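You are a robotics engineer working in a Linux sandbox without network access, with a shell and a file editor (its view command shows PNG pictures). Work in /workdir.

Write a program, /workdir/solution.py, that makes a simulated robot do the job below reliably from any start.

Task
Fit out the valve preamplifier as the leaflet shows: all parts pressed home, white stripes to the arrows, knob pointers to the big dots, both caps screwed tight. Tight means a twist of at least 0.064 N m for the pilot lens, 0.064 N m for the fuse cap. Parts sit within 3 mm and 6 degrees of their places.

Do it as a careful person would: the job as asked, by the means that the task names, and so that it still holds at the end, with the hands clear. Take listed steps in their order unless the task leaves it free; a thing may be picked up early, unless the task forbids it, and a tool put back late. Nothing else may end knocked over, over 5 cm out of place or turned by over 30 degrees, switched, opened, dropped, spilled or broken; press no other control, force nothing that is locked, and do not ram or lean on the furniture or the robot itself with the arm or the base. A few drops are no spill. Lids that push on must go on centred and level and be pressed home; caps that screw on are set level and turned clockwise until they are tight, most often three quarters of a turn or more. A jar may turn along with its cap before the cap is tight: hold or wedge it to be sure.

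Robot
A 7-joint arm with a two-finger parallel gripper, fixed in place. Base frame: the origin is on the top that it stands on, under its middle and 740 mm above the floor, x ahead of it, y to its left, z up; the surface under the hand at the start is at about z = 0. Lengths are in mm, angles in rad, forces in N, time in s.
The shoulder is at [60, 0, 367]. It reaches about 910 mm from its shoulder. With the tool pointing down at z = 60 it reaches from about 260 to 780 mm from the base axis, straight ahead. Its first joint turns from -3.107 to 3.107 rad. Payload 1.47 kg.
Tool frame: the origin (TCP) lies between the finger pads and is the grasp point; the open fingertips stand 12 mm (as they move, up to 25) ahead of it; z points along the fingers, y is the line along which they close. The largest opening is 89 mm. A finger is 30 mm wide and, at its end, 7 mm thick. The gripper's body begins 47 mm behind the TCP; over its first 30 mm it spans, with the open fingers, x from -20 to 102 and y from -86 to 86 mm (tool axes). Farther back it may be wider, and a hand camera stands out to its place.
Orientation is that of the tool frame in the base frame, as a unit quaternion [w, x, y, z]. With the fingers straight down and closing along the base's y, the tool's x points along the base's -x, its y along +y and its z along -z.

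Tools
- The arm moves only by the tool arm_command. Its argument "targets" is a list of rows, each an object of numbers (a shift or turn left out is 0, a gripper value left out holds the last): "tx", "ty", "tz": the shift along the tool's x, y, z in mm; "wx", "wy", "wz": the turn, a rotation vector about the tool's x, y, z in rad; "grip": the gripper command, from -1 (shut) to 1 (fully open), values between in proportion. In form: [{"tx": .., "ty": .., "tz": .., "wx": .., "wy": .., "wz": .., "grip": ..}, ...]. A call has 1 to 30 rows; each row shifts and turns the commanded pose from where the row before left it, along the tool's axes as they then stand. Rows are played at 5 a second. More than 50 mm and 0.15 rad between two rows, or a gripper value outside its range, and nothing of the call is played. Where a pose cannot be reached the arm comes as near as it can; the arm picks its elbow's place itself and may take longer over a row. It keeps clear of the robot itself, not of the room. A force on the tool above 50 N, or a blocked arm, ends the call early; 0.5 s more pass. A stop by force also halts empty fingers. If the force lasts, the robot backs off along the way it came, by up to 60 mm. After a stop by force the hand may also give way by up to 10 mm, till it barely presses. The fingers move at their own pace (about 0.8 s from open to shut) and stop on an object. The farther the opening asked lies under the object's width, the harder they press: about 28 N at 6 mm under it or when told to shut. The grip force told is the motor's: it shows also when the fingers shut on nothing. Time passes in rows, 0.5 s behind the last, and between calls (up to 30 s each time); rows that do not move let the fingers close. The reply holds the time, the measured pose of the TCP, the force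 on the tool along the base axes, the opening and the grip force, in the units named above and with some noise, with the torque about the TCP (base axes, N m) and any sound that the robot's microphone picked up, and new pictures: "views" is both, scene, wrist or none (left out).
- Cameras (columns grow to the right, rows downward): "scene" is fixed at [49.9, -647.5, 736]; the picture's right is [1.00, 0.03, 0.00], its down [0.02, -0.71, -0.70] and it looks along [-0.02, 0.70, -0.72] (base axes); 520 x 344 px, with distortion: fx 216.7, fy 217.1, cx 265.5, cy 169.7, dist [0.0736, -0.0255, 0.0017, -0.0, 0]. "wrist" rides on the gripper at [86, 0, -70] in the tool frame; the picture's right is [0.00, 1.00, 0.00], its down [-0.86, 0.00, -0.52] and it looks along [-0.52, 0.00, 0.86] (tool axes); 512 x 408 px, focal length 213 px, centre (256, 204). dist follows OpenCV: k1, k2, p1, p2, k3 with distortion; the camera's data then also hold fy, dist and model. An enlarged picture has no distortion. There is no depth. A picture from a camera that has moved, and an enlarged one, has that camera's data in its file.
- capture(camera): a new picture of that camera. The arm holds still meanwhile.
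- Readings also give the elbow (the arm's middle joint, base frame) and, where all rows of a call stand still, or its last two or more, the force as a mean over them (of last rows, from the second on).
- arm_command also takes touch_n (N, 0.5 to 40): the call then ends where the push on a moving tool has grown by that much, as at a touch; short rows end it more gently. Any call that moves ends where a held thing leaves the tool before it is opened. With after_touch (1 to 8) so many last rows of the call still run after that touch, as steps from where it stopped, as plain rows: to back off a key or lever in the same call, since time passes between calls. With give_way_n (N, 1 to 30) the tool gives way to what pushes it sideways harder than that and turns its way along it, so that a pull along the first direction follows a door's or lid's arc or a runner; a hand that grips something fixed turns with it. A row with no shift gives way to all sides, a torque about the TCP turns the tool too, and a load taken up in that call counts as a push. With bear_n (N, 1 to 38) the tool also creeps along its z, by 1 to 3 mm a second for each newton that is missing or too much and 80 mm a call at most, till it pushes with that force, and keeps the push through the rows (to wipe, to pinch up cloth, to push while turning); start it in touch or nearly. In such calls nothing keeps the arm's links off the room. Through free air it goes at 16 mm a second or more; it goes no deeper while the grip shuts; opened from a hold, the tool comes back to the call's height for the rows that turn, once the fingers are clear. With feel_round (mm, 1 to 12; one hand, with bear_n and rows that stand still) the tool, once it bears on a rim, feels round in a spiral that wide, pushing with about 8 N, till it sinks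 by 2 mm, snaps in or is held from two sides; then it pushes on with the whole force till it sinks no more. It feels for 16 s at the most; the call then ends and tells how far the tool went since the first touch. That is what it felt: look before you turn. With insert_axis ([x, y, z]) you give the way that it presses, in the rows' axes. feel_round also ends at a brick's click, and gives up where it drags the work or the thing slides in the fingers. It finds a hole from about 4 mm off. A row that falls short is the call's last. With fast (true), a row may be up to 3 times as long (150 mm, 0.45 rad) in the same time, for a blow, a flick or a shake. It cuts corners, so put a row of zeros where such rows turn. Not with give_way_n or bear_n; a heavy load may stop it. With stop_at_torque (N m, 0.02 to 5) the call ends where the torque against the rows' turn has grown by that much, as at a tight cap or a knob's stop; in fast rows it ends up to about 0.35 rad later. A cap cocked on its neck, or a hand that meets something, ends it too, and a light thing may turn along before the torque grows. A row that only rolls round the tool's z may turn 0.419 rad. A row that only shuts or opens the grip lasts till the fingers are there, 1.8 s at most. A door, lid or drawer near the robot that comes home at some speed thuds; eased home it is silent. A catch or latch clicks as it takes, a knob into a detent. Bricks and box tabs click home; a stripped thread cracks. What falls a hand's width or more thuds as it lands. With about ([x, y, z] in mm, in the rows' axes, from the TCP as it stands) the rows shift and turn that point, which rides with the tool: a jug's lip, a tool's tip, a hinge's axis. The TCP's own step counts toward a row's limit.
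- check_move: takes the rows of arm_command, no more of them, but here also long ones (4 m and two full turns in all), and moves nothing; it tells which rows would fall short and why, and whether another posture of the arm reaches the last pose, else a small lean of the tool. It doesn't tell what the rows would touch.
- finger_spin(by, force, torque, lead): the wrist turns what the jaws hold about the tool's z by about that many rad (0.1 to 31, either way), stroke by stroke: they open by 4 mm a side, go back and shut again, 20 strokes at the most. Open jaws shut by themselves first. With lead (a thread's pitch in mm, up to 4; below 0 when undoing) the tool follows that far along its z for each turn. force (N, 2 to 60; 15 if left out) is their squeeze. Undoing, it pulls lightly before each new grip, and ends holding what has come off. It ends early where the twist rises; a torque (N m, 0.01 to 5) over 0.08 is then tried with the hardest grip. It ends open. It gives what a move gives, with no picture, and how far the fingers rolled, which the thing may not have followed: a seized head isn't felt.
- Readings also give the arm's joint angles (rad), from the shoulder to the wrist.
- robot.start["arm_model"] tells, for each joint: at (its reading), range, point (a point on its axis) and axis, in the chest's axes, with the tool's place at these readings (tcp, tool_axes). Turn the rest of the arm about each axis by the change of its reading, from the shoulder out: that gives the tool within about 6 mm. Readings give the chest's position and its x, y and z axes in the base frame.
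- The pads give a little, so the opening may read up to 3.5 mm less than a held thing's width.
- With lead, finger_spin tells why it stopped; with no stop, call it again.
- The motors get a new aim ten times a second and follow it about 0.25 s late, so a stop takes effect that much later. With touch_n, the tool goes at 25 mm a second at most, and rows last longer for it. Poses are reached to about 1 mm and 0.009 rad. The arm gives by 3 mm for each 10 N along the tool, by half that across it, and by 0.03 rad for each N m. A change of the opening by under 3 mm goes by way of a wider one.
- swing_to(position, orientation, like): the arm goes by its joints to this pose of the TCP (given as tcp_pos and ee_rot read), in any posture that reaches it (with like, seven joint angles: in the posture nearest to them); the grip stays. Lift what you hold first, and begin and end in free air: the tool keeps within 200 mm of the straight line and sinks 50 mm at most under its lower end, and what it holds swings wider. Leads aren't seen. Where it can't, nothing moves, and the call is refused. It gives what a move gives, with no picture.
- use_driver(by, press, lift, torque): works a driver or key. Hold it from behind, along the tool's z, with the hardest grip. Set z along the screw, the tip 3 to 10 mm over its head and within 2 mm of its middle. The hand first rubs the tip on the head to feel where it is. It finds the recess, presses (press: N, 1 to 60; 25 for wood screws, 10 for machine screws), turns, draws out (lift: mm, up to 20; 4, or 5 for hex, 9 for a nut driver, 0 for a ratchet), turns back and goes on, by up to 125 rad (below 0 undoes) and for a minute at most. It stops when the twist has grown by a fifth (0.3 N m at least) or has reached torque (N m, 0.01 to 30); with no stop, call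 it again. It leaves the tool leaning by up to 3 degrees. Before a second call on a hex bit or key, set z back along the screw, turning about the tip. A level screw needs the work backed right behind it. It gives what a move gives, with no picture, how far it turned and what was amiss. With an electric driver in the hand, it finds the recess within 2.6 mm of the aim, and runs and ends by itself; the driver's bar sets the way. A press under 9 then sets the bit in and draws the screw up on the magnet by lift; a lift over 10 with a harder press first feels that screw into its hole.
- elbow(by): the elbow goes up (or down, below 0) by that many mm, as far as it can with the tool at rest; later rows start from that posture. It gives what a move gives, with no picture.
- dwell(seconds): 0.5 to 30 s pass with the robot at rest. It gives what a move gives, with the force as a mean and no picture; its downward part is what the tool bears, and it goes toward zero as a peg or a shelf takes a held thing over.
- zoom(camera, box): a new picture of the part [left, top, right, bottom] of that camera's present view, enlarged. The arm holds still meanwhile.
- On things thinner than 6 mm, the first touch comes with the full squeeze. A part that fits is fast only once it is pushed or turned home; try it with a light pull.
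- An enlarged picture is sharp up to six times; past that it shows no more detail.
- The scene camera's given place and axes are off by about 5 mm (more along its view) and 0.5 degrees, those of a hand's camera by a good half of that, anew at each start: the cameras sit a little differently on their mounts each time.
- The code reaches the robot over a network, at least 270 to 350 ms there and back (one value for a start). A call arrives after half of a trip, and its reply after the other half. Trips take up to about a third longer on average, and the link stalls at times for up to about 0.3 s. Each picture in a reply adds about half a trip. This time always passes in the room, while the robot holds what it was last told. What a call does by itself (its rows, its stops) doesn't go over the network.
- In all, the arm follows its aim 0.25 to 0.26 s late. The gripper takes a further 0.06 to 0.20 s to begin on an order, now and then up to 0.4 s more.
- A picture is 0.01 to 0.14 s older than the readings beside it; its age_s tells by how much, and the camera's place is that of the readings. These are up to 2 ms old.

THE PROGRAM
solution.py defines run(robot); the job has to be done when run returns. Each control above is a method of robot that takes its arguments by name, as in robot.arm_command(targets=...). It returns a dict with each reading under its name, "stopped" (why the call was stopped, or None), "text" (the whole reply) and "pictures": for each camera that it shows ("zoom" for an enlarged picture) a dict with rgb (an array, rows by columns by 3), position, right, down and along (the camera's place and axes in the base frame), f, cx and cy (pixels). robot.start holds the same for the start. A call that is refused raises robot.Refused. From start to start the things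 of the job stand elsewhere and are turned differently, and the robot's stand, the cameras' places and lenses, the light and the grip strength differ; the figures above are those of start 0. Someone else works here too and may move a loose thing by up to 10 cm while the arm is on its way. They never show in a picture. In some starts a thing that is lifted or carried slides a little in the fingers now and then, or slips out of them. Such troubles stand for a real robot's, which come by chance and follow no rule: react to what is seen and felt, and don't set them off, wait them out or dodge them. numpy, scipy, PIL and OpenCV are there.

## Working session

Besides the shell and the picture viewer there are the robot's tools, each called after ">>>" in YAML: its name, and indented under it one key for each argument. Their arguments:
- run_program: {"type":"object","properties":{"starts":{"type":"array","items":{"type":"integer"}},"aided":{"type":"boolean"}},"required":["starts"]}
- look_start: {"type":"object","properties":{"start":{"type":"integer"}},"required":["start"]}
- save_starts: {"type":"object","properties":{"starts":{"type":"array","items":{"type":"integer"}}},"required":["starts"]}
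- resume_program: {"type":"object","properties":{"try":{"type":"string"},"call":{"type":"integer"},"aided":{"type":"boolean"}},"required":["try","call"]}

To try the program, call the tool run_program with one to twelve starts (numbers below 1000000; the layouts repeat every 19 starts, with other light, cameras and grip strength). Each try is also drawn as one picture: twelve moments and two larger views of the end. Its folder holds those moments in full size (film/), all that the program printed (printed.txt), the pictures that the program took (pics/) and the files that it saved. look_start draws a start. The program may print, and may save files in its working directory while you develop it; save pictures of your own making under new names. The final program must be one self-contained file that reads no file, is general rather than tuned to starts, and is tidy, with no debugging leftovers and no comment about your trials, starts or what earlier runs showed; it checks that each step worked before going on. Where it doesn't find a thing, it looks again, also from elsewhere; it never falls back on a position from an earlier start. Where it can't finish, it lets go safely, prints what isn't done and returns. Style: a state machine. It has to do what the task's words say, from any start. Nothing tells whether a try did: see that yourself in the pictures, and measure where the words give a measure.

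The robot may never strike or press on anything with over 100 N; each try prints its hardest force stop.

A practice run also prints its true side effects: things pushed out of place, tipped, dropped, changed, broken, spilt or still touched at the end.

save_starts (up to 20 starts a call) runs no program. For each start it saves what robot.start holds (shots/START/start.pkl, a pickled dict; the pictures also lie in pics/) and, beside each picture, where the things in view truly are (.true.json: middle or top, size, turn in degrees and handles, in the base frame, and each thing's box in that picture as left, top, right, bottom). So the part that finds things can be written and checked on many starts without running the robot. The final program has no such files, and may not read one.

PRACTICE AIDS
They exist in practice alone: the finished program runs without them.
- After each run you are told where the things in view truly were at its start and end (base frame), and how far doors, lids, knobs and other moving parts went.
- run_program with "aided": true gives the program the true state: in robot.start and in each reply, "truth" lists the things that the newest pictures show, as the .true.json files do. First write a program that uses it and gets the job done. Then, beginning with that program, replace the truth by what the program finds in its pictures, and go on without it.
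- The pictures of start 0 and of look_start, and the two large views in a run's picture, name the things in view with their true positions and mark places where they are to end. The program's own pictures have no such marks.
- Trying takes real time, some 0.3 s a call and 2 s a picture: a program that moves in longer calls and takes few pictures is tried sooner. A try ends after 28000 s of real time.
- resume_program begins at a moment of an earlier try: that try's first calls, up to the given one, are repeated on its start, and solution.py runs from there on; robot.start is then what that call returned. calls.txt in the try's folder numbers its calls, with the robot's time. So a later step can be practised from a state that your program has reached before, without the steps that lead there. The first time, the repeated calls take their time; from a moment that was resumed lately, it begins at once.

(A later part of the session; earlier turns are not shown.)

```bash
cd /workdir; cat src/60_pilot.py src/65_eye.py
```

```text
# ---------------------------------------------------------- moving and looking

class Trouble(Exception):
    """A move that did not go as planned."""


LEANS = np.array([0 * Z] + [0.35 * level(side) for side in np.arange(6) * np.pi / 3] + [0.7 * level(side * DEG) for side in (-130, -90, -50)])
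VIEW_ROLLS = np.arange(45, 320, 27) * DEG


class Pilot:
    """Takes the hand about without touching anything, and takes the pictures."""

    def __init__(self, arm, place):
        self.arm, self.place, self.lens = arm, place, Lens()
        self.load = np.zeros((0, 3))

    @property
    def opening(self):
        """The opening for looking about: wide, unless the hand holds something."""
        return None if len(self.load) else FULL_OPENING

    def relief(self):
        return Relief(self.place.solids(), SHOULDER, 1100, 4.0, (12, 28))

    def route(self, start, goal, points, relief):
        """The lowest way up, across and down that is free; None if there is none."""
        fallback = None
        for rise in (None, 0, 40, 80, 130, 190, 260):
            ends = [end if rise is None else end.shifted(Z * (max(start.p[2], goal.p[2]) + rise - end.p[2])) for end in (start, goal)]
            poses = [ends[0]] + arc(*ends)
            p, R = np.array([pose.p for pose in poses]), np.array([pose.R for pose in poses])
            between = [a.blend(b, 0.5) for a, b in zip(poses, poses[1:])]
            room = relief.clearance(points, np.r_[p, [pose.p for pose in between]], np.r_[R, [pose.R for pose in between]]).min()
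            if room and joint_room(p, R).min() > -0.1:
                if room == relief.margins[-1]:
                    return poses + [goal]
                fallback = fallback or poses + [goal]
        return fallback

    def hover(self, pose, points, relief):
        """The lowest pose straight above this one at which these points of the tool are well clear."""
        rises = np.arange(0, 260, 10.0)
        room = relief.clearance(points, pose.p + np.outer(rises, Z), np.tile(pose.R, (len(rises), 1, 1)))
        return pose.shifted(Z * rises[np.argmax(room > 0)])

    def straighten(self, anyway=False):
        """Brings the arm back to its plain posture, high above the bench, if it has begun to wind itself up."""
        arm, joints = self.arm, np.abs(self.arm.reply["joint angles"])
        if anyway or joints[2] > 0.9 or joints[4] > 1.9:
            print(" straighten", arm.reply["joint angles"], end="")  # DEBUG
            side, roll = np.clip(bearing(arm.pose.p), -1.5, 1.5), np.clip(wrist_parts(arm.pose.p, arm.pose.R)[0], 2, 4.3)
            rest = sweep_pose(380, roll / DEG, 0, side / DEG).shifted(Z * 60)
            arm.follow(self.route(arm.pose, rest, self.points(), self.relief()) or [arm.pose.shifted(Z * (rest.p[2] - arm.pose.p[2]))])
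            if arm.pose.p[2] > 300:
                x, y, z, w = Rotation.from_matrix(rest.R).as_quat()
                arm.call("swing_to", position=rest.p.tolist(), orientation=[w, x, y, z], like=[side, -0.3, 0, 2.1, 0, 1.3, np.pi - roll])
            print(" ->", arm.reply["joint angles"])  # DEBUG

    def points(self, opening=None):
        """Points all over the hand and what it holds, as it is and once it has this opening."""
        return np.r_[hand_points(*{round(self.arm.width), round(opening or self.arm.width)}), self.load]

    def travel(self, goal, opening=None):
        arm = self.arm
        poses = self.route(arm.pose, goal, self.points(opening), self.relief())
        if poses is None:
            raise Trouble("there is no free way for the hand")
        if not arm.follow([pose for pose, last in zip(poses, [arm.pose] + poses) if max(pose.gap(last)) > 1e-3] or [goal], opening=opening):
            raise Trouble(f"the arm was stopped on its way: {arm.reply['stopped'] or 'out of reach'}")

    def picture(self, box):
        reply = self.arm.robot.zoom(camera="wrist", box=[int(side) for side in box])
        return Picture(reply["pictures"]["zoom"], self.lens, self.arm.width)

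    def picture_of(self, point, radius):
        """An enlarged picture of a ball round this point."""
        local = (self.arm.pose @ Pose(LENS_PLACE, LENS_AXES)).into(point)
        half = np.clip(213 * radius * norm(local) / local[2] ** 2, 34, 204) * vec(512 / 408, 1)
        middle = np.clip(vec(256, 204) + 213 * local[:2] / local[2], half, vec(512, 408) - half)
        return self.picture(np.r_[middle - half, middle + half].round())

    def vantage(self, point, distance, slants, worth, screens):
        """The best free pose from which the camera sees this point; worth rates the ways from the point to the camera."""
        start = self.arm.pose
        ways = np.array([np.sin(slant) * level(side) + np.cos(slant) * Z for slant in slants for side in np.arange(24) * np.pi / 12])
        gains = worth(ways) - 5.0 * np.array([hidden(point[None], point + distance * way, screens)[0] for way in ways])
        rolls, leans = map(np.array, zip(*product(VIEW_ROLLS, LEANS)))
        R = np.tile(wrist_axes(bearing(point), rolls, leans), (len(ways), 1, 1))
        sights, gains = np.repeat(-distance * ways, len(rolls), 0), np.repeat(gains, len(rolls))
        p, local = point - sights - R @ LENS_PLACE, np.einsum("ni,nij->nj", sights, R @ LENS_AXES)
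        across, down = (local[:, :2] / np.maximum(local[:, 2:], 1)).T
        effort = norm(p - start.p) / 1500 + np.abs(wrist_parts(p, R)[0] - wrist_parts(start.p, start.R)[0]) / 8
        costs = 0.3 * strain(p, R) + effort + 0.3 * (across ** 2 + (down + 0.25) ** 2) - gains
        costs[(np.abs(across) > 0.8) | (down < -0.6) | (down > -0.1)] = np.inf
        best = np.argsort(costs)[:min(np.isfinite(costs).sum(), 500)]
        relief, points = self.relief(), self.points(self.opening)
        free = [Pose(p[k], R[k]) for k in best[relief.clearance(points, p[best], R[best]) == relief.margins[-1]][:40]]
        routes = filter(None, (self.route(start, pose, points, relief) for pose in unlike(free, lambda pose: [pose])))
        return next((poses[-1] for poses in islice(routes, 3) if self.arm.can_follow(poses)), None)

    def view(self, point, radius, distance, slants, worth, screens=()):
        """Goes to a good vantage and takes a picture there; None if there is none."""
        for farther in (1.0, 1.3, 1.0, 1.7):
            self.straighten(anyway=farther == 1.3)
            pose = self.vantage(point, distance * farther, slants, worth, screens)
            if pose:
                self.travel(pose, self.opening)
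                return self.picture_of(point, radius)
        return None

    def sweep(self, rounds):
        """Pictures of the whole bench, from high up."""
        pictures = []
        for radius, roll, lean, sides in rounds:
            self.straighten()
            for side in sides:
                if self.arm.follow(arc(self.arm.pose, sweep_pose(radius, roll, lean, side))):
                    pictures += [self.picture(box) for box in ((0, 0, 256, 230), (256, 0, 512, 230))]
        return pictures


def sweep_pose(radius, roll, lean, side):
    """A pose high above the bench; its angles are in degrees."""
    return Pose(SHOULDER * vec(1, 1, 0) + radius * level(side * DEG) + 340 * Z, wrist_axes(side * DEG, roll * DEG, -Y * lean * DEG))


def apart_from(pictures, point):
    """Rates ways to the camera by how much they differ from those of these pictures."""
    def worth(ways):
        return np.min([angle_between(ways, picture.camera.p - point) for picture in pictures] + [np.full(len(ways), 1.3)], 0)
    return worth


# ------------------------------------------------------------ finding things out

SWEEPS = ([(420, 90, 10, np.linspace(-115, 95, 11)), (330, 270, 0, np.linspace(115, -95, 8))],
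          [(420, 270, 10, np.linspace(-95, 115, 11)), (330, 90, 0, np.linspace(95, -115, 8))])
WHOLE_VIEW = (0, 0, 512, 408)
LEAST_MERIT = 0.11
SLIDES = np.array(list(product(range(-6, 15), range(-4, 5), np.arange(-15, 16, 3) * DEG)))


class Eye:
    """Answers questions about the workplace from pictures."""

    def __init__(self, pilot):
        self.pilot, self.place, self.arm = pilot, pilot.place, pilot.arm
        self.close_pictures = []

    def views(self, point, count, radius, distance, slants, screens=(), earlier=()):
        """Pictures of a place from several sides."""
        pictures = list(earlier)
        for _ in range(count):
            picture = self.pilot.view(point, radius, distance, slants, apart_from(pictures, point), screens)
            pictures += [picture] * (picture is not None)
        return pictures

    def survey(self):
        """Finds the chassis, the furniture and the parts, and how the camera sits; tells whether the chassis is there."""
        place, pictures = self.place, []
        for rounds in SWEEPS:
            pictures += self.pilot.sweep(rounds)
            chassis = spot_chassis(pictures, Chart(SHOULDER + X * 100, 800, 5.0))
            if calibrate(chassis, pictures):
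                break
        else:
            return False
        place.chassis = chassis
        measure_bench_tint(pictures, place.chassis.pose)
        pictures = of_the_bench(pictures)
        place.take_stock(pictures)
        place.guesses = place.search(pictures, list(SHAPES), place.chassis.pose.p, 650)
        middle, close = place.chassis.pose.out(Z * 60), []
        for distance in (330, 200, 260, 200, 330, 220):
            close = self.views(middle, 1, 120 + distance / 4, distance, (0.35, 0.7), earlier=close)
        calibrate(chassis, close + pictures)
        print("survey", place.chassis.pose.p.round(1), "%.1f" % (heading_of(place.chassis.pose.R[:, 0]) / DEG), len(place.loose()), self.pilot.lens.error.round(3))  # DEBUG
        LOG.append(("world", world_of(place), self.pilot.lens))  # DEBUG
        return True

    def study(self, guess):
        """What really is at the place of a guess, seen from close by, with its mark if that shows; None if nothing is."""
        screens, radius = self.place.screens(guess), 45 + 0.4 * guess.shape.height
        slants = (0.6, 0.85) if guess.shape.has_pins and guess.stands else (0.45, 0.7)
        pictures = self.views(guess.middle, 2, radius, 230, slants, screens)
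        kinds = [kind for kind in SHAPES if self.place.missing(kind)]
        found = self.place.search(pictures, kinds, guess.middle, 22, fallen=guess.fallen, count=1) if pictures else []
        part = max(found + [polish(guess, [Clues(picture.reduced(guess.middle, 1.3), []) for picture in pictures], (3, 1.5, 0.75))], key=lambda part: part.merit)
        if part.merit < LEAST_MERIT:
            print(" study: nothing at", guess.kind, guess.middle.round(), "%.2f -> %.2f" % (guess.merit, part.merit), len(pictures))  # DEBUG
            return None
        for more in (0, 1, 1, 1):
            pictures = self.views(part.middle, more, radius, 230, slants, screens, pictures)
            part, share = refine(part, pictures, screens)
            angle, clearness = find_mark(part, pictures, screens) if part.shape.mark else (0.0, 1.0)
            if clearness > 0.3:
                break
        self.close_pictures = pictures
        print(" study", part.kind, part.middle.round(1), part.axis.round(2), "merit %.2f share %.2f mark %.2f views %d" % (part.merit, share, clearness, len(pictures)), off_truth(replace(part, pose=part.pose @ upright(0 * Z, angle))))  # DEBUG
        return replace(part, pose=part.pose @ upright(0 * Z, angle), marked=bool(clearness > 0.2), sure=True, fallen=guess.fallen, moves=guess.moves) if share > 0.3 else None

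    def seek(self, kind, point, radius):
        """Looks round a place for a part that has been moved or has fallen."""
        point = vec(point[0], point[1], 20)
        pictures = self.views(point, 3, radius + 40, 330, (0.25, 0.5), self.place.furniture())
        self.add_guesses(pictures, kind, point, radius)

    def seek_everywhere(self, kind, rounds):
        self.pilot.travel(sweep_pose(*rounds[0][:3], rounds[0][3][0]), FULL_OPENING)
        self.add_guesses(of_the_bench(self.pilot.sweep(rounds)), kind, self.place.chassis.pose.p, 700)

    def add_guesses(self, pictures, kind, point, radius):
        known = [part for part in self.place.loose() if part.sure]
        found = self.place.search(pictures, [kind], point, radius, fallen=True) if pictures else []
        print(" seek", kind, point.round(), radius, [(part.middle.round().tolist(), round(float(part.merit), 2)) for part in sorted(found, key=lambda part: -part.merit)[:4]])  # DEBUG
        self.place.guesses += [replace(part, fallen=True) for part in found if part.merit > 0.07 and not any(map(part.clashes, known))]

    def still_there(self, part):
        """The part as a last picture from above it shows it; None if it is not where it was."""
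        picture, screens = self.pilot.picture_of(part.middle, 25 + 0.5 * part.shape.height), self.place.screens(part)
        alone, share = refine(part, [picture], screens)
        LOG.append(("hover", part, self.close_pictures + [picture], TRUTH[0]))  # DEBUG
        print(" still there: share %.2f moved" % share, (alone.middle - part.middle).round(1))  # DEBUG
        if share < 0.3 or norm(alone.middle - part.middle) > 3.5:
            return None
        return refine(part, self.close_pictures + [picture], screens, (1, 0.5))[0]

    def chassis_stayed(self, load):
        """Whether a picture from where the hand is shows the chassis at its known place."""
        picture, chassis = self.pilot.picture(WHOLE_VIEW), self.place.chassis
        screens = load + chassis.solids + self.place.fitted_solids(chassis.pose)
        pose, share = settle(chassis.marks, chassis.pose, [picture], (3, 1.5, 0.8), screens)
        below = chassis.pose.into(self.arm.pose.p)
        print(" chassis %.2f" % share, (pose.out(below) - self.arm.pose.p).round(1), end="")  # DEBUG
        return share > 0.45 and norm(pose.out(below) - self.arm.pose.p) < 2

    def find_chassis_again(self):
        place, middle = self.place, self.place.chassis.pose.out(Z * DECK)
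        pictures = self.views(middle, 3, 260, 330, (0.2, 0.45))
        for find in (lambda: place.chassis, lambda: spot_chassis(pictures, Chart(middle, 350, 5.0))):
            chassis = find()
            if chassis.refit(pictures, (9, 6, 4, 3, 1.5, 0.8), place.fitted_solids(chassis.pose)):
                place.chassis = chassis
                print(" chassis again", (place.chassis.pose.out(Z * DECK) - middle).round(1))  # DEBUG
                return
        raise Trouble("the chassis is not to be seen")

    def hand_picture(self, part):
        tool = self.arm.pose
        picture = self.pilot.picture_of(tool.out(part.middle), 20 + 0.55 * part.shape.height)
        picture.told = tool.inverse() @ picture.told
        LOG.append(("hand", part, picture, tool, TRUTH[0]))  # DEBUG
        return picture

    def in_hand(self, part):
        """How a part really sits between the fingers, from how it is thought to; both in the tool's frame."""
        picture, down = self.hand_picture(part), unit(-self.arm.pose.R[2] * vec(1, 0, 1))
        pivot, turns = part.pose.p + part.axis * dot(part.axis, 10 * Z - part.pose.p), turn(np.outer(SLIDES[:, 2], Y))
        feet = pivot + turns @ (part.pose.p - pivot) + SLIDES[:, :2] @ [down, np.cross(down, Y)]
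        scores = agreements(part.shape, feet, turns @ part.axis, [Clues(picture.reduced(part.middle, 2.0), [])], 72)[0][:, 0]
        scores = scores * np.exp(-0.15 * norm(SLIDES / vec(14, 4, 0.26)))
        best, stayed = scores.argmax(), scores[norm(SLIDES / vec(1, 1, 0.05)) < 1.5].max()
        slid = scores[best] > 1.25 * stayed
        pose, share = fit(part.shape.edges, Pose(feet[best], turns[best] @ part.pose.R) if slid else part.pose, [picture],
                          vec(0.7, 0.1, 0.7, 0.002, 0.015, 0.002) * (1 + slid), (2, 1, 0.6))
        print(" in hand: %.2f/%.2f" % (scores[best], stayed), SLIDES[best].round(2), "SLID" * int(slid), "share %.2f moved" % share, (pose.p - part.pose.p).round(1), "%.1f" % (pose.gap(part.pose)[1] / DEG), off_truth(replace(part, pose=self.arm.pose @ pose)))  # DEBUG
        return replace(part, pose=pose)

    def inspect(self, seat):
        """The part in a seat, seen from more sides if the first picture leaves doubt; None if it is not there."""
        part = self.place.fitted_part(seat)
        radius, screens = 25 + 0.5 * part.shape.height, self.place.screens(part)
        pictures = [self.pilot.picture_of(part.middle, radius)]
        for more, reaches in ((0, (2, 1)), (2, (8, 5, 3, 1.5, 0.8))):
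            pictures = self.views(part.middle, more, radius, 230, (0.35, 0.6), screens, pictures)
            pose, share = fit(part.shape.edges, part.pose, pictures, vec(0.7, 0.7, 6, 0.002, 0.002, 0), reaches, screens)
            angle, clearness = find_mark(replace(part, pose=pose), pictures, screens) if part.shape.mark else (0.0, 0.0)
            seen = replace(part, pose=pose @ upright(0 * Z, angle * (clearness > 0.3)))
            print(" seated: share %.2f" % share, (pose.p - part.pose.p).round(1), "mark %.1f %.2f" % (angle / DEG, clearness), off_truth(part))  # DEBUG
            shift, twist = part.pose.gap(seen.pose)
            if share > 0.45 and shift < (4.5 if seat.screwed else 2) and twist < 3.5 * DEG:
                break
        LOG.append(("seated", part, pictures, TRUTH[0]))  # DEBUG
        return seen if share > 0.35 else None


def of_the_bench(pictures):
    return [picture for picture in pictures if strangeness(picture.tints()[::8, ::8]).mean() < 0.95]
```

```bash
cd /workdir; cat src/70_job.py; cat tmp/dbg.py tmp/mk.sh tmp/build.sh
```

```text
# ----------------------------------------------------------------------- job

class State(Enum):
    SURVEY = auto()
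    CHOOSE = auto()
    SEARCH = auto()
    LOOK = auto()
    PLAN = auto()
    PICK = auto()
    CARRY = auto()
    PUT = auto()
    TIGHTEN = auto()
    PRESS = auto()
    CHECK = auto()
    RECOVER = auto()
    SET_DOWN = auto()
    FINISH = auto()
    END = auto()


MOST_ROUNDS, MOST_SEARCHES, MOST_SETBACKS = 12, 3, 5
PUSH = 11.0


class Job:
    """The state machine. Each state has a method of its name, which gives the next state."""

    def __init__(self, robot):
        self.arm, self.place = Arm(robot), Workplace()
        self.pilot = Pilot(self.arm, self.place)
        self.eye = Eye(self.pilot)
        self.seat = self.part = self.plan = self.held = None
        self.rounds, self.searches, self.setbacks = Counter(), Counter(), 0

    def run(self):
        state = State.SURVEY
        while state is not State.END:
            try:
                state = getattr(self, "on_" + state.name.lower())()
            except (Trouble, self.arm.robot.Refused) as trouble:
                print(f"{state.name.lower()}: {trouble}")
                self.setbacks += 1
                state = State.END if state is State.FINISH else State.RECOVER if self.setbacks <= MOST_SETBACKS else State.FINISH

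    def on_survey(self):
        return State.CHOOSE if self.eye.survey() else State.FINISH

    def on_choose(self):
        """Takes up an open seat of the first step that is not done, and a part for it."""
        open_ = next(filter(None, ([seat for seat in step if seat not in self.place.fitted] for step in STEPS)), [])
        self.seat, self.setbacks = min(open_, key=lambda seat: self.rounds[seat] // 4, default=None), 0
        if self.seat is None or self.rounds[self.seat] >= MOST_ROUNDS:
            return State.FINISH
        self.rounds[self.seat] += 1
        self.part = next((part for part in self.place.loose() if part.kind == self.seat.kind), None)
        print("==", self.seat.name, "t", round(self.arm.reply["t"]))  # DEBUG
        return State.LOOK if self.part else State.SEARCH

    def on_search(self):
        """Looks over the whole bench again for the part that the seat needs."""
        self.searches[self.seat.kind] += 1
        if self.searches[self.seat.kind] > MOST_SEARCHES:
            return State.FINISH
        self.eye.seek_everywhere(self.seat.kind, SWEEPS[self.searches[self.seat.kind] % 2])
        return State.CHOOSE

    def on_look(self):
        guess, self.part = self.part, self.eye.study(self.part)
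        self.place.forget(guess)
        if self.part:
            self.place.note(self.part)
        if self.part and self.part.kind == guess.kind:
            return State.PLAN
        if guess.merit > 0.14 or guess.sure:
            self.eye.seek(guess.kind, guess.middle, 130)
        return State.CHOOSE

    def on_plan(self):
        """Finds a way to move the part; failing that, a neighbour that has to be moved first."""
        planner, part = Planner(self.place, self.part), self.part
        wanted = part.kind == self.seat.kind and part.marked
        choices = [(lambda: [seat_target(self.place, self.seat)] * wanted, 0), (planner.standing_targets, 1.3), (planner.lying_targets, 3.2)]
        for again in (False, True):
            self.pilot.straighten(anyway=again)
            self.plan = None
            for targets, least in choices[:2 if part.stands else 3]:
                if self.plan is None or self.plan.cost > least + 0.7 * part.moves:
                    better = [plan for plan in planner.plans(targets()) if self.plan is None or plan.cost < self.plan.cost]
                    self.plan = next(filter(self.is_possible, better), self.plan)
            if self.plan:
                g = part.pose.inverse() @ self.plan.take  # DEBUG
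                print(" plan %.1f" % self.plan.cost, "seat" if self.plan.target.seat else self.plan.target.pose.p.round(), "slant %.0f" % (angle_between(g.R[:, 2], -Z) / DEG), "gap", self.plan.gap, "w", self.plan.width)  # DEBUG
                return State.PICK
        print(" no plan; takes", len(planner.takes))  # DEBUG
        LOG.append(("noplan", world_of(self.place), part))  # DEBUG
        neighbours = sorted(self.place.loose(), key=lambda other: norm(other.middle - part.middle))[1:5]
        self.part = next((other for other in neighbours if Planner(self.place, part, [other]).takes), None)
        return State.LOOK if self.part and not planner.takes else State.CHOOSE

    def hovers(self, plan):
        """The poses above where the part is taken and where it is put, at which the hand's swings end."""
        relief, hand = self.pilot.relief(), hand_points(round(plan.width + 2 * plan.gap))
        load = (plan.put.inverse() @ plan.goal).out(self.part.shape.skin())
        return (self.pilot.hover(plan.take.shifted(40 * way_out(plan.take.R)), hand, relief),
                self.pilot.hover(plan.put.shifted(Z * (plan.target.depth + 25)), np.r_[hand, load], relief))

    def is_possible(self, plan):
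        first, second = self.hovers(plan)
        relief, hand = self.pilot.relief(), hand_points(round(plan.width + 2 * plan.gap))
        legs = [self.pilot.route(*ends, hand, relief) for ends in ((self.arm.pose, first), (first, second))]
        return all(legs) and self.arm.can_follow(legs[0] + [plan.take], legs[1] + [plan.put])

    def on_pick(self):
        arm, plan = self.arm, self.plan
        self.pilot.travel(self.hovers(plan)[0], plan.width + 2 * plan.gap)
        part = self.eye.still_there(self.part)
        if part is None:
            return State.LOOK
        take, way = part.pose @ self.part.pose.inverse() @ plan.take, way_out(plan.take.R)
        if not arm.close_in(take, way, (40,), 20.0) or not arm.close_in(take, way, (20, 4, 1, 0), touch_n=6):
            raise Trouble(f"the fingers met something on their way to the {part.kind}")
        print(" take miss", (arm.pose.p - take.p).round(1), end="")  # DEBUG
        arm.grip(0)
        print(" width", arm.width, "force", arm.force, arm.reply["grip_force"])  # DEBUG
        if not self.holds():
            arm.grip(plan.width + 2 * plan.gap)
            raise Trouble(f"the fingers did not close on the {part.kind}")
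        self.place.forget(part)
        self.hold(replace(part, pose=between_pads(arm.pose.inverse() @ part.pose)))
        self.eye.hand_picture(self.held)  # DEBUG
        if not arm.shift(way * 30, 10.0):
            raise Trouble(f"the {part.kind} did not come up: {arm.reply['stopped']}")
        return State.CARRY

    def hold(self, part):
        """Notes what is in the hand, in the tool's frame."""
        self.held, self.place.in_hand = part, part and part.kind
        self.pilot.load = part.pose.out(part.shape.skin()) if part else np.zeros((0, 3))

    def holds(self):
        return -4.5 < self.arm.width - self.plan.width < 5

    def let_go(self):
        """Opens the fingers a little and draws them off the part."""
        arm = self.arm
        arm.ease_off()
        arm.grip(self.plan.width + 2 * RELEASE_GAP)
        self.hold(None)
        arm.shift(way_out(arm.pose.R) * 30, 10.0)
        arm.follow([self.pilot.hover(arm.pose, self.pilot.points(), self.pilot.relief())], 20.0)

    @property
    def put_pose(self):
        return self.plan.goal @ self.held.pose.inverse()

    def on_carry(self):
        """Brings the part just above its target, and measures there how it sits in the hand."""
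        arm, pilot, target = self.arm, self.pilot, self.plan.target
        for _ in range(2):
            pilot.travel(pilot.hover(self.put_pose.shifted(Z * (target.depth + 25)), pilot.points(), pilot.relief()))
            if not target.seat or self.eye.chassis_stayed([replace(self.held, pose=arm.pose @ self.held.pose).solid]):
                break
            before = self.place.chassis.pose
            self.eye.find_chassis_again()
            self.plan.goal = self.place.chassis.pose @ before.inverse() @ self.plan.goal
        else:
            pilot.travel(pilot.hover(self.put_pose.shifted(Z * (target.depth + 25)), pilot.points(), pilot.relief()))
        if not arm.close_in(self.put_pose, Z, (target.depth + 20,), touch_n=5) or not self.holds():
            raise Trouble(f"the {self.held.kind} did not arrive above its place")
        self.hold(self.eye.in_hand(self.held))
        return State.PUT

    def height_left(self):
        return self.arm.pose.p[2] - self.put_pose.p[2]

    def on_put(self):
        arm, target, put = self.arm, self.plan.target, self.put_pose
        snaps, arm.news = target.seat is not None and target.seat.snaps, ""
        free = arm.close_in(put, Z, (target.depth + 9, target.depth + 4), touch_n=5)
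        print(" trim", end="")  # DEBUG
        free = free and arm.trim(put.shifted(Z * (target.depth + 3)), touch_n=5)
        if free and arm.close_in(put, Z, np.arange(17, target.depth - 6, 20)[::-1], 4.0, touch_n=5):
            arm.follow([put.shifted(-Z * (6 if snaps else 0 if target.seat and target.seat.short else 3))], 1.5, touch_n=PUSH if snaps else 3)
        print(" put", (arm.pose.p - put.p).round(1), arm.force, "snap" in arm.news, end="")  # DEBUG

        def arrived():
            return "heard: snap" in arm.news if snaps else self.height_left() < 2.5

        if target.depth and not arrived() and self.holds():
            arm.ease_off()
            arm.call("arm_command", targets=[{}] * 3, bear_n=PUSH, feel_round=4, insert_axis=(-Z @ arm.pose.R).tolist())
            print(" felt", (arm.pose.p - put.p).round(1), arm.force, "snap" in arm.news, str(arm.reply["stopped"])[:90], end="")  # DEBUG
        print()  # DEBUG
        if not self.holds() or not (arrived() or self.height_left() < 5):
            raise Trouble(f"the {self.held.kind} did not go in")
        if target.screwed:
            return State.TIGHTEN
        if target.seat:
            self.place.fitted.append(self.seat)
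        else:
            self.place.note(replace(self.held, pose=self.plan.goal, moves=self.held.moves + 1))
        pressed = snaps and arrived()
        self.let_go()
        return State.CHOOSE if not target.seat else State.CHECK if pressed else State.PRESS

    def on_tighten(self):
        arm = self.arm
        arm.ease_off()
        for _ in range(5):
            arm.call("finger_spin", by=8.0, lead=1.5, torque=0.1, force=20)
            print(" spin", (arm.pose.p - self.put_pose.p).round(1), arm.reply["text"].split("chest axes")[-1][60:].replace("\n", " "))  # DEBUG
            if "rose" in arm.reply["text"]:
                break
        self.place.fitted.append(self.seat)
        self.let_go()
        return State.CHECK

    def on_press(self):
        """Presses a part home from above, with the fingers shut."""
        arm, pilot, part = self.arm, self.pilot, self.place.fitted_part(self.seat)
        top = part.pose.out(Z * (part.shape.height + fingertip(0)))
        roll = wrist_parts(arm.pose.p, arm.pose.R)[0]
        press = Pose(top, wrist_axes(bearing(top), np.clip(roll, 1, 5.3), 0 * Z))
        pilot.travel(pilot.hover(press.shifted(Z * 30), pilot.points(1), pilot.relief()), 1)
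        if arm.close_in(press, Z, (20, 14), touch_n=5):
            arm.follow([press.shifted(-Z * 5)], 1.5, touch_n=PUSH if self.seat.snaps else 5)
        print(" pressed", (arm.pose.p - press.p).round(1), arm.force)  # DEBUG
        arm.follow([press.shifted(Z * 50)], 20.0)
        arm.grip(50)
        return State.CHECK

    def on_check(self):
        self.eye.inspect(self.seat)
        return State.CHOOSE

    def on_recover(self):
        """Backs off, and goes on from how things then stand."""
        arm, place = self.arm, self.place
        lost, lost_at = place.in_hand if self.held and not self.holds() else None, arm.pose.p
        print(" recover", arm.pose.p.round(), arm.force, arm.width, arm.reply["stopped"], arm.reply["joint angles"], self.held and off_truth(replace(self.held, pose=arm.pose @ self.held.pose)))  # DEBUG
        if lost:
            self.hold(None)
        arm.shift((Z if self.held else way_out(arm.pose.R)) * 40, 10.0)
        if not place.chassis:
            return State.SURVEY
        arm.follow([self.pilot.hover(arm.pose, self.pilot.points(), self.pilot.relief())], 20.0)
        self.pilot.straighten(anyway=True)
        if self.held:
            return State.CARRY if self.setbacks < 3 else State.SET_DOWN
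        if lost:
            self.eye.seek(lost, lost_at, 200)
        return State.CHOOSE

    def on_set_down(self):
        """Finds a place on the bench for a part that will not go where it should."""
        planner = Planner(self.place, replace(self.held, pose=self.arm.pose @ self.held.pose))
        plans = planner.plans_as_held(self.arm.pose, self.plan.width, planner.standing_targets() + planner.lying_targets())
        if not plans:
            return State.FINISH
        self.plan = plans[min(self.setbacks - 3, len(plans) - 1)]
        print(" set down", self.plan.goal.p.round())  # DEBUG
        return State.CARRY

    def on_finish(self):
        """Lets go, takes the hand clear, and says what is not done."""
        undone = [seat.name for seat in SEATS if seat not in self.place.fitted]
        print("Not done: " + ", ".join(undone) if undone else "All parts are fitted.")
        if self.held:
            self.arm.shift(-Z * self.arm.pose.p[2], 10.0, touch_n=4)
            self.let_go()
        self.arm.shift(Z * max(260 - self.arm.pose.p[2], 0))
        return State.END


def between_pads(pose):
    """A pose in the tool's frame as the closing pads leave it: centred between them, its axis along them."""
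    return Pose(pose.p * vec(1, 0, 1), axes_from(pose.R[:, 2] * vec(1, 0, 1), pose.R[:, 0]))


def run(robot):
    Job(robot).run()


import pickle,time,traceback
LOG=[]; TRUTH=[None]
np.set_printoptions(suppress=True,legacy='1.25')
def plain(o):
    if isinstance(o,dict): return {k:plain(v) for k,v in o.items()}
    if isinstance(o,(list,tuple)): return [plain(v) for v in o]
    if isinstance(o,(Pose,Part,Picture,Lens)): return dict(plain(o.__dict__),cls=type(o).__name__)
    return o
def world_of(w):
    return dict(chassis=w.chassis.pose,rack=w.rack and w.rack.pose,stand=w.stand and w.stand.pose,leaflet=w.leaflet,guesses=list(w.guesses),bare=w.bare,bench=w.bench,fitted=[SEATS.index(s) for s in w.fitted])
def off_truth(part):
    T=[t for t in TRUTH[0] or [] if 'centre' in t and abs(max(t['size'])-max(part.shape.height,2*part.shape.radius))<2.6]
    if not T: return ''
    t=min(T,key=lambda t:norm(t['centre']-part.middle)); yaw=heading_of(part.pose.R[:,0])/DEG+(-90 if 'knob' in part.kind else 90)
    return 'TRUE%s tilt %d/%d'%((t['centre']-part.middle).round(1),t.get('tilt',-1),round(angle_between(part.axis,Z)/DEG))+(' yaw %.1f'%((t['yaw']-yaw+180)%360-180) if part.shape.mark and part.stands else '')
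_out=None; _print=print
def print(*a,**k):
    global _out
    if _out is None: _out=open('debug.txt','w')
    _print(*a,file=_out,**k); _out.flush()
    if LOG:
        with open('log.pk','ab') as f:
            while LOG: pickle.dump(plain(LOG.pop(0)),f)
class Watched:
    def __init__(s,robot): s.robot=robot; s.start=robot.start; s.Refused=robot.Refused; s.t0=time.time(); s.n=0; s.text=open('texts.txt','w')
    def __getattr__(s,name):
        def f(**k):
            s.n+=1
            if time.time()-s.t0>3900: raise RuntimeError('watchdog')
            r=getattr(s.robot,name)(**k)
            if r.get('truth') is not None: TRUTH[0]=r['truth']
            t=r['text']; extra=[l for l in t.split('\n') if not l.startswith(('t:','tcp_pos','ee_rot','ft_force','moment','width','grip_force','joint angles','elbow','chest','mean force'))]
            s.text.write('%d %s %s %s %s %s %s | %s\n'%(s.n,name,r.get('t'),r.get('tcp_pos'),r.get('ft_force'),r.get('width'),r.get('joint angles'),' '.join(extra)[:400])); s.text.flush()
            return r
        return f
def run(robot):
    job=Job(Watched(robot))
    try: job.run()
    except Exception:
        print(traceback.format_exc()); _print(traceback.format_exc()[-300:])
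    _print('fitted',len(job.place.fitted),'t',job.arm.reply['t'],'cpu %.0f'%time.process_time(),'MB',__import__('resource').getrusage(0).ru_maxrss//1024)
cd /workdir; sh tmp/build.sh; cat tmp/sol.py $1 > solution.py
cd /workdir; cat src/*.py > tmp/sol.py
```

```bash
cd /workdir; cat src/20_vision.py src/25_fixtures.py
```

```text
# ------------------------------------------------------------------ pictures

# Each paint's tint and its spread: red and blue against green, and brightness, all as logarithms.
PAINTS = {
    "black": ((0.08, -0.04, -1.3), (0.14, 0.15, 0.75)), "smoke": ((0.09, 0.08, -0.2), (0.08, 0.09, 0.7)),
    "gloss": ((0.12, 0.06, -0.1), (0.11, 0.12, 1.0)), "steel": ((0.02, 0.16, 0.7), (0.12, 0.12, 0.6)),
    "red": ((1.15, -0.15, -0.7), (0.45, 0.22, 1.0)), "pink": ((0.6, 0.06, 0.2), (0.55, 0.16, 0.8)),
    "brown": ((0.47, -0.29, -0.65), (0.16, 0.17, 0.6)), "brass": ((0.16, -0.68, -0.9), (0.12, 0.27, 0.7)),
    "green": ((-0.52, -0.33, -0.3), (0.24, 0.2, 1.0)), "blue": ((-0.27, 0.55, -0.2), (0.22, 0.2, 1.0)),
    "cream": ((0.04, 0.04, 0.6), (0.13, 0.16, 0.5)), "mirror": ((0.05, -0.08, -0.4), (0.2, 0.2, 0.9)),
    "ebony": ((0.14, -0.06, -1.0), (0.18, 0.2, 0.9)), "wood": ((0.25, -0.3, 0.6), (0.2, 0.22, 0.6)),
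}


class Lens:
    """How the wrist camera really sits on its mount, and the tint that it gives the bench."""

    def __init__(self):
        self.error = np.zeros(6)
        self.bench_tint = vec(-0.05, -0.25)

    def pose(self, step=0.0):
        error = self.error + step
        return Pose(error[:3], turn(error[3:]))


def pick(image, pixels):
    """The image's values at these pixel places."""
    flat = np.clip(pixels.reshape(-1, 2), -9, 30000).astype(np.float32)
    count = len(flat)
    flat = np.concatenate([flat, np.zeros((1024 - count % 1024, 2), np.float32)]).reshape(-1, 1024, 2)
    values = cv2.remap(image, flat, None, cv2.INTER_LINEAR, borderMode=cv2.BORDER_REPLICATE)
    return values.reshape((-1,) + image.shape[2:])[:count].reshape(pixels.shape[:-1] + image.shape[2:])


def blurred(image, sigma):
    return cv2.GaussianBlur(image, (0, 0), sigma)


class Picture:
    """One picture of the wrist camera."""

    def __init__(self, data, lens, opening):
        self.rgb = np.ascontiguousarray(data["rgb"])
        self.lens = lens
        axes = np.column_stack([data["right"], data["down"], data["along"]])
        self.told = Pose(data["position"], Rotation.from_matrix(axes).as_matrix())
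        self.f = float(data["f"])
        self.middle = vec(data["cx"], data["cy"]) - 0.5
        self.size = vec(*self.rgb.shape[1::-1])
        self.opening = opening

    def reduced(self, point, scale):
        """A copy with at most so many pixels to the mm at this point."""
        share, copied = min(scale / self.scale(point), 1.0), copy(self)
        copied.rgb = cv2.resize(self.rgb, None, fx=share, fy=share, interpolation=cv2.INTER_AREA)
        copied.f, copied.middle, copied.size = self.f * share, (self.middle + 0.5) * share - 0.5, vec(*copied.rgb.shape[1::-1])
        return copied

    @property
    def camera(self):
        return self.told @ self.lens.pose()

    @property
    def matrix(self):
        """Takes a way from the camera to its pixel, in homogeneous form."""
        return np.array([[self.f, 0, self.middle[0]], [0, self.f, self.middle[1]], [0, 0, 1]]) @ self.camera.R.T

    def flatten(self, local):
        return self.f * local[..., :2] / np.maximum(local[..., 2:], 1e-3) + self.middle

    def project(self, points):
        return self.flatten(self.camera.into(points))

    def normals(self, points, tangents):
        """Where these edge points show, and the edges' normals in the picture."""
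        pixels = self.project(points)
        along = unit(self.project(points + 0.05 * tangents) - pixels)
        return pixels, along[..., ::-1] * vec(1, -1)

    def scale(self, points):
        """Pixels to the mm at these points."""
        return self.f / np.maximum(self.camera.into(points)[..., 2], 1.0)

    def inside(self, pixels, margin=1.0):
        return np.all((pixels >= margin) & (pixels <= self.size - 1 - margin), -1)

    def free(self):
        """1 where the hand leaves the view free, 0 where it does not and along the border."""
        mask = np.zeros(self.rgb.shape[:2], np.float32)
        mask[2:-2, 2:-2] = 1
        camera = Pose(LENS_PLACE, LENS_AXES) @ self.lens.pose()
        for solid in finger_solids(self.opening) + [PALM]:
            corners = camera.into(solid.skin(999))
            corners = np.clip(self.flatten(corners[corners[:, 2] > 5]), -9999, 9999)
            cv2.fillConvexPoly(mask, cv2.convexHull(np.round(corners).astype(np.int32)), 0)
        return mask

    def tones(self, blur=0.8):
        """The picture on a scale on which a step counts alike in light and in shade."""
        return blurred(np.log(self.rgb.astype(np.float32) + 12), blur)

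    def edges(self, spread):
        """Sharp edges as vectors of twice their normal's angle, spread over so many pixels."""
        tones = self.tones()
        tones -= blurred(tones, 4)
        dx, dy = (cv2.Sobel(tones, cv2.CV_32F, *order, scale=1 / 8) for order in ((1, 0), (0, 1)))
        thin = cv2.Canny((1000 * dx).astype(np.int16), (1000 * dy).astype(np.int16), 8, 14, L2gradient=True) > 0
        xx, xy, yy = (cv2.transform(product, np.ones((1, 3))) for product in (dx * dx, dx * dy, dy * dy))
        weight = thin * self.free() / (xx + yy + 0.04 ** 2)
        field = blurred(cv2.merge([(xx - yy) * weight, 2 * xy * weight]), spread) * np.float32(2.5 * spread)
        return field / np.maximum(np.hypot(field[..., :1], field[..., 1:]), 1)

    def tints(self):
        """Red and blue against green, counted from the bench's tint, and brightness against the surroundings."""
        red, green, blue = cv2.split(blurred(np.log(self.rgb.astype(np.float32) + 4), 0.7))
        light = (red + green + blue) / 3
        around = cv2.medianBlur(cv2.resize(40 * light, (64, 51), interpolation=cv2.INTER_AREA).astype(np.uint8), 21)
        around = cv2.resize(around.astype(np.float32) / 40, light.shape[::-1])
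        bench_red, bench_blue = self.lens.bench_tint.astype(np.float32)
        return cv2.merge([red - green - bench_red, blue - green - bench_blue, light - around])


def likeness(tints, paint):
    tint, width = np.float32(PAINTS[paint])
    return np.exp(-0.5 * cv2.transform(((tints - tint) / width) ** 2, np.ones((1, 3))))


def strangeness(tints):
    """Near 1 where a tint is not that of the bench, lit or in shade."""
    red, blue, light = cv2.split(tints)
    off = (red / np.where(red < 0, 0.12, 0.06)) ** 2 + (blue / 0.07) ** 2 + (np.maximum(np.abs(light) - 0.8, 0) / 0.3) ** 2
    return (1 - np.exp(-0.5 * off)).astype(np.float32)


def nearest_edges(tones, pixels, normals, reach):
    """How far along its normal each pixel place is from a strong edge, and that edge's strength."""
    steps = np.arange(-np.ceil(reach) - 1, np.ceil(reach) + 1.01, 0.5)
    along = normals[:, ::-1] * vec(-1, 1)
    line = pixels[:, None] + steps[None, :, None] * normals[:, None]
    profile = sum(pick(tones, line + k * along[:, None]) for k in (-1.5, 0, 1.5)) / 3
    slope = norm(profile[:, 2:] - profile[:, :-2])
    steps = steps[1:-1]
    before, here, after = slope[:, :-2], slope[:, 1:-1], slope[:, 2:]
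    peaks = np.where((here >= before) & (here > after), here, 0)
    best = np.argmax(np.sqrt(np.minimum(peaks, 0.25)) * np.exp(-0.5 * (1.5 * steps[1:-1] / reach) ** 2), 1)
    rows = np.arange(len(pixels))
    a, b, c = before[rows, best], here[rows, best], after[rows, best]
    offsets = steps[1:-1][best] + 0.25 * np.clip((a - c) / np.minimum(a - 2 * b + c, -1e-6), -1, 1)
    return offsets, peaks[rows, best]


def fit(edges_of, pose, pictures, slack, reaches, screens=(), mount_too=False):
    """Lays a model's edges on those in the pictures.

    edges_of(eye) gives points and tangents in the model's frame; slack tells how far each of the six
    parts of the pose may be off; reaches, how many mm to search in each round. It gives the pose and
    the share of the edges that met one in a picture. With mount_too, the camera's mount is fitted too.
    """
    start, lens = pose, pictures[0].lens
    slack = np.r_[slack, (8, 8, 8, 0.01, 0.01, 0.01) if mount_too else np.zeros(6)] + 1e-7
    views = [(picture, picture.tones(), picture.free()) for picture in pictures]
    share = 0.0
    for reach in reaches:
        slopes, misses, weights, widths = [], [], [], []
        for picture, tones, free in views:
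            camera = picture.camera
            points, tangents = edges_of(pose.into(camera.p))
            points, tangents = pose.out(points), tangents @ pose.R.T
            pixels, normals = picture.normals(points, tangents)
            seen = (pick(free, pixels) > 0.99) & ~hidden(points, camera.p, screens)
            if seen.sum() < 6:
                continue
            points, pixels, normals = points[seen], pixels[seen], normals[seen]
            scale = np.median(picture.scale(points))
            width = max(reach * scale, 2.0)
            offsets, strengths = nearest_edges(tones, pixels, normals, width)
            local = camera.into(points)
            pull = np.c_[normals, -np.sum(normals * local[:, :2], 1) / local[:, 2]] * picture.f / local[:, 2:]
            push = pull @ camera.R.T
            slopes.append(np.c_[push, np.cross(points - pose.p, push), -pull, -np.cross(local, pull)])
            misses.append(offsets)
            weights.append(strengths ** 2 / (strengths ** 2 + 0.05 ** 2) / (0.5 + (0.3 * scale) ** 2))
            widths.append(np.c_[np.full(len(offsets), width), strengths])
        if not slopes:
            return pose, 0.0
        slopes, misses, weights, widths = map(np.concatenate, (slopes, misses, weights, widths))
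        drift = np.r_[pose.p - start.p, rotvec_of(pose.R @ start.R.T), lens.error if mount_too else np.zeros(6)]
        step = np.zeros(12)
        for _ in range(5):
            trust = 0.1 * weights / (1 + (3 * (misses - slopes @ step) / widths[:, 0]) ** 2) ** 2
            step = np.linalg.solve(slopes.T @ (trust[:, None] * slopes) + np.diag(slack ** -2.0),
                                   slopes.T @ (trust * misses) - drift / slack ** 2)
        pose = pose.nudged(step[:6])
        lens.error = lens.error + step[6:] * mount_too
        share = np.mean((np.abs(misses - slopes @ step) < widths[:, 0] / 2) & (widths[:, 1] > 0.04))
    return pose, share


# ------------------------------------------------------------------ fixtures

def circle(x, y, z, radius, spacing=3.0):
    """Marks along a level circle. A mark is a point and the tangent there."""
    angles = np.linspace(0, 2 * np.pi, max(int(2 * np.pi * radius / spacing), 10), endpoint=False)
    return np.c_[vec(x, y, z) + radius * level(angles), level(angles + np.pi / 2)]


def polyline(corners, spacing=5.0):
    corners = np.array(corners, float)
    sides = [(np.linspace(a, b, int(norm(b - a) / spacing) + 2)[1:-1], unit(b - a)) for a, b in zip(corners, corners[1:])]
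    return np.concatenate([np.c_[points, way + 0 * points] for points, way in sides])


def rectangle(half_x, half_y, z, spacing=5.0):
    return polyline([(sx * half_x, sy * half_y, z) for sx, sy in ((1, 1), (-1, 1), (-1, -1), (1, -1), (1, 1))], spacing)


def marks_of(marks):
    return lambda eye: (marks[:, :3], marks[:, 3:])


DECK, SOCKET_TOP = 55.0, 69.5
SOCKETS = [(-128, 69), (-60, 69), (8, 69), (-128, 5), (-64, 5), (0, 5), (64, 5), (128, 5)]
SHAFTS = [(-81, -67), (-27, -67), (27, -67), (81, -67)]
LAMP, FUSE_HOLDER = (-135, -67), (135, -67)
CHASSIS_MARKS = np.concatenate(
    [circle(x, y, z, radius) for x, y in SOCKETS for z, radius in ((SOCKET_TOP, 17.4), (SOCKET_TOP, 4.2), (DECK, 24.45))]
    + [circle(x, y, DECK, 13.4) for x, y in SHAFTS])
CHASSIS_OUTLINE = rectangle(165, 100, DECK)

RACK_TOP = 20.0
RACK_HOLES = [(60.0 * i, 68.3 * j) for i in (-1, 0, 1) for j in (-1, 0, 1)]
RACK_MARKS = np.concatenate([circle(x, y, RACK_TOP, 11.2) for x, y in RACK_HOLES] + [rectangle(87, 98, RACK_TOP)])
STAND_TOP = 12.0
STAND_MARKS = rectangle(50, 18, STAND_TOP, 3.0)

LEAFLET_SLOPE = 60.5 * DEG
LEAFLET_MARKS = polyline([(-211, 113, 202), (-211, 0, 2), (211, 0, 2), (211, 113, 202)], 8.0)
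ROBOT_SOLIDS = [Box((-137, -134, 0), (140, 218, 104)), Cylinder(75, 0, 480), Cylinder(52, 0, 900, Pose((-95, 160, 0)))]


def chassis_solids(pose):
    def post(place, radius, top):
        return Cylinder(radius, DECK, top, pose @ Pose((*place, 0)))

    return ([Box((-165, -100, 0), (165, 100, DECK), pose), Box((62, 36, DECK), (162, 98, 111), pose),
             post(LAMP, 9, 69), post(FUSE_HOLDER, 8, 75)]
            + [post(place, 17.4, SOCKET_TOP) for place in SOCKETS] + [post(place, 3, 70) for place in SHAFTS])


def leaflet_solids(pose):
    """The leaflet, its stand and the wall behind them."""
    cuts, sloping = (-3, 12, 30, 55, 85, 120, 160, 205, 255, 310), pose @ Pose(R=turn(X * LEAFLET_SLOPE))
    return ([Box((-219, low, -8), (219, high, 3), sloping) for low, high in zip(cuts, cuts[1:])]
            + [Box((-213, 60, 0), (213, 200, 100), pose), Box((-213, 115, 0), (213, 200, 200), pose),
               Box((-2000, 195, 0), (2000, 400, 1500), pose)])


class Chart:
    """A square of the bench seen from above, in cells."""

    def __init__(self, middle, half, cell):
        self.cell = cell
        self.corner = vec(middle[0] - half, middle[1] - half, 0)
        line = np.arange(0, 2 * half, cell)
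        self.points = self.corner + np.stack(np.meshgrid(line, line, [0]), -1)[:, :, 0]

    def warp(self, picture, image, z):
        """The image as it falls on the plane at this height."""
        camera = picture.camera
        mapping = picture.matrix @ np.column_stack([X * self.cell, Y * self.cell, self.corner + Z * z - camera.p])
        return cv2.warpPerspective(image, mapping, self.points.shape[:2], flags=cv2.INTER_LINEAR | cv2.WARP_INVERSE_MAP)

    def at(self, layer, points):
        return pick(layer.astype(np.float32, copy=False), (points - self.corner)[..., :2] / self.cell)

    def mean(self, pictures, image_of, z):
        """What the pictures show on the plane at this height; 0 where none shows it."""
        total = count = np.float32(0.01)
        for picture in pictures:
            seen = self.warp(picture, picture.free(), z)
            if seen.any():
                total, count = total + seen * self.warp(picture, image_of(picture), z), count + seen
        return (total - 0.01) / count + np.zeros(self.points.shape[:2], np.float32)

    def edges(self, pictures, z):
        """The edges on the plane at this height, as most of the pictures show them."""
        total, count = np.zeros(self.points.shape[:2], complex), np.full(self.points.shape[:2], 0.7)
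        for picture in pictures:
            seen = self.warp(picture, picture.free(), z) > 0.99
            if not seen.any():
                continue
            points, camera = self.points[seen] + Z * z, picture.camera
            spread = max(0.9 * self.cell * np.median(picture.scale(points)), 1.0)
            found = self.warp(picture, picture.edges(spread), z)[seen] @ np.array([1, 1j])
            normal, local = np.exp(0.5j * np.angle(found)), camera.into(points)
            across = np.c_[normal.real, normal.imag, -(normal.real * local[:, 0] + normal.imag * local[:, 1]) / local[:, 2]]
            total[seen] += np.abs(found) * np.exp(2j * heading_of(across @ camera.R.T))
            count[seen] += 1
        return total / count

    def edge_terms(self, pictures, marks):
        return [(marks[marks[:, 2] == z], self.edges(pictures, z)) for z in np.unique(marks[:, 2])]

    def best_match(self, terms, headings, allowed=1.0):
        """Where marks agree best with their layers, of edges or of plain values: the pose, and a score of up to 1."""
        marks = np.concatenate([some for some, _ in terms])
        half = int(norm(marks[:, :2]).max() / self.cell) + 1
        best = (None, -1.0)
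        for heading in headings:
            score = 0
            for some, layer in terms:
                column, row = np.round(upright(0 * Z, heading).out(some[:, :3])[:, :2] / self.cell).astype(int).T + half
                angles = 2 * (heading_of(some[:, 3:]) + heading)
                channels = [(layer.real, -np.cos(angles)), (layer.imag, -np.sin(angles))] if np.iscomplexobj(layer) else [(layer, 1)]
                for values, weights in channels:
                    stencil = np.zeros((2 * half + 1, 2 * half + 1), np.float32)
                    np.add.at(stencil, (row, column), weights / len(marks))
                    score = score + cv2.filter2D(values.astype(np.float32), -1, stencil, borderType=cv2.BORDER_CONSTANT)
            score = score * allowed
            place = np.unravel_index(np.argmax(score), score.shape)
            best = max(best, (upright(self.points[place], heading), score[place]), key=lambda found: found[1])
        return best


ON_BENCH = vec(15, 15, 0, 0, 0, 0.2)


def showing(pictures, points, share=0.25):
    return [picture for picture in pictures if picture.inside(picture.project(points)).mean() > share]


def settle(marks, pose, pictures, reaches, screens=(), mount_too=False):
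    """Fits the marks of something that stands on the bench."""
    pictures = showing(pictures, pose.out(marks[:, :3]), 0.1)
    return fit(marks_of(marks), pose, pictures, ON_BENCH, reaches, screens, mount_too) if pictures else (pose, 0.0)


@dataclass(eq=False)
class Fixture:
    """The chassis or one of the two wooden blocks: the valve rack and the fuse stand."""
    marks: np.ndarray
    build: callable
    pose: Pose

    @property
    def solids(self):
        return self.build(self.pose)

    def refit(self, pictures, reaches=(3, 1.5, 0.8), screens=()):
        """Tells whether the pictures show it at about its place, and then sets that place right."""
        pose, share = settle(self.marks, self.pose, pictures, reaches, self.solids + list(screens))
        if share > 0.6:
            self.pose = pose
        return share > 0.6


def spot_chassis(pictures, chart):
    """The chassis, to within a few mm, or what is most like it."""
    terms = chart.edge_terms(pictures, np.concatenate([CHASSIS_MARKS, CHASSIS_OUTLINE]))
    return Fixture(CHASSIS_MARKS, chassis_solids, chart.best_match(terms, np.arange(0, 360, 4) * DEG)[0])


def calibrate(chassis, pictures):
    """Fits the chassis and the camera's mount together, from several starts if need be; tells whether that went well."""
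    lens, fits = pictures[0].lens, []
    for error in [lens.error] + [np.r_[6 * level(side), 0, 0, 0] for side in SIDES[::6]]:
        lens.error, pose = error, chassis.pose
        for reaches in ((16, 14, 12), (9, 7, 5), (3, 2, 1, 0.6, 0.6)):
            pose, share = settle(CHASSIS_MARKS, pose, pictures, reaches, chassis_solids(pose), mount_too=True)
        fits.append((share, pose, lens.error))
        if share > 0.85:
            break
    share, chassis.pose, lens.error = max(fits, key=lambda found: found[0])
    print("calibrated", ["%.2f" % found[0] for found in fits], chassis.pose.p.round(1), (lens.error * vec(1, 1, 1, 1e3, 1e3, 1e3)).round(1))  # DEBUG
    return share > 0.5


def measure_bench_tint(pictures, chassis):
    """Sets the bench's tint to the commonest one round the chassis."""
    points = chassis.out(np.concatenate([rectangle(165 + out, 100 + out, 0) for out in (40, 80, 120, 160)])[:, :3])
    tints = np.concatenate([pick(picture.tints(), picture.project(points))[picture.inside(picture.project(points))]
                            for picture in showing(pictures, points, 0.1)])[:, :2]
    tint = np.median(tints, 0)
    for width in (0.2, 0.1, 0.1):
        tint = np.average(tints, 0, np.exp(-0.5 * (norm(tints - tint) / width) ** 2))
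    pictures[0].lens.bench_tint = pictures[0].lens.bench_tint + tint


def find_leaflet(pictures, chart, bare, elsewhere):
    """The leaflet, by its foot: paper behind, the bare bench in front and at both ends."""
    paper = chart.mean(pictures, lambda picture: np.clip((picture.rgb.min(-1) - np.float32(80)) / 60, 0, 1), 0)
    terms = [(polyline([(-205, 12, 0), (205, 12, 0), (150, 70, 0), (-150, 70, 0)]), paper * (1 - bare) * elsewhere),
             (polyline([(-235, 15, 0), (-222, -10, 0), (222, -10, 0), (235, 15, 0)]), bare)]
    pose, score = chart.best_match(terms, np.arange(0, 360, 3) * DEG)
    fits = [settle(LEAFLET_MARKS, pose @ Pose(X * slide), pictures, (12, 6, 2)) for slide in range(-54, 55, 18)]
    return max(fits, key=lambda found: found[1])[0] if score > 0.45 else None


def find_block(marks, pictures, chart, allowed, screens):
    top, (half_x, half_y) = marks[0, 2], marks[:, :2].max(0)
    wood = chart.mean(pictures, lambda picture: likeness(picture.tints(), "wood"), top)
    terms = chart.edge_terms(pictures, marks) + [(rectangle(half_x - 7, half_y - 7, top), wood),
                                                 (rectangle(half_x + 9, half_y + 9, top, 10.0), 1 - wood)]
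    pose, score = chart.best_match(terms, np.arange(0, 180, 4) * DEG, allowed)
    return Fixture(marks, lambda at: [Box((-half_x, -half_y, 0), (half_x, half_y, top), at)],
                   settle(marks, pose, pictures, (6, 4, 2, 1.5), screens)[0]) if score > 0.42 else None
```

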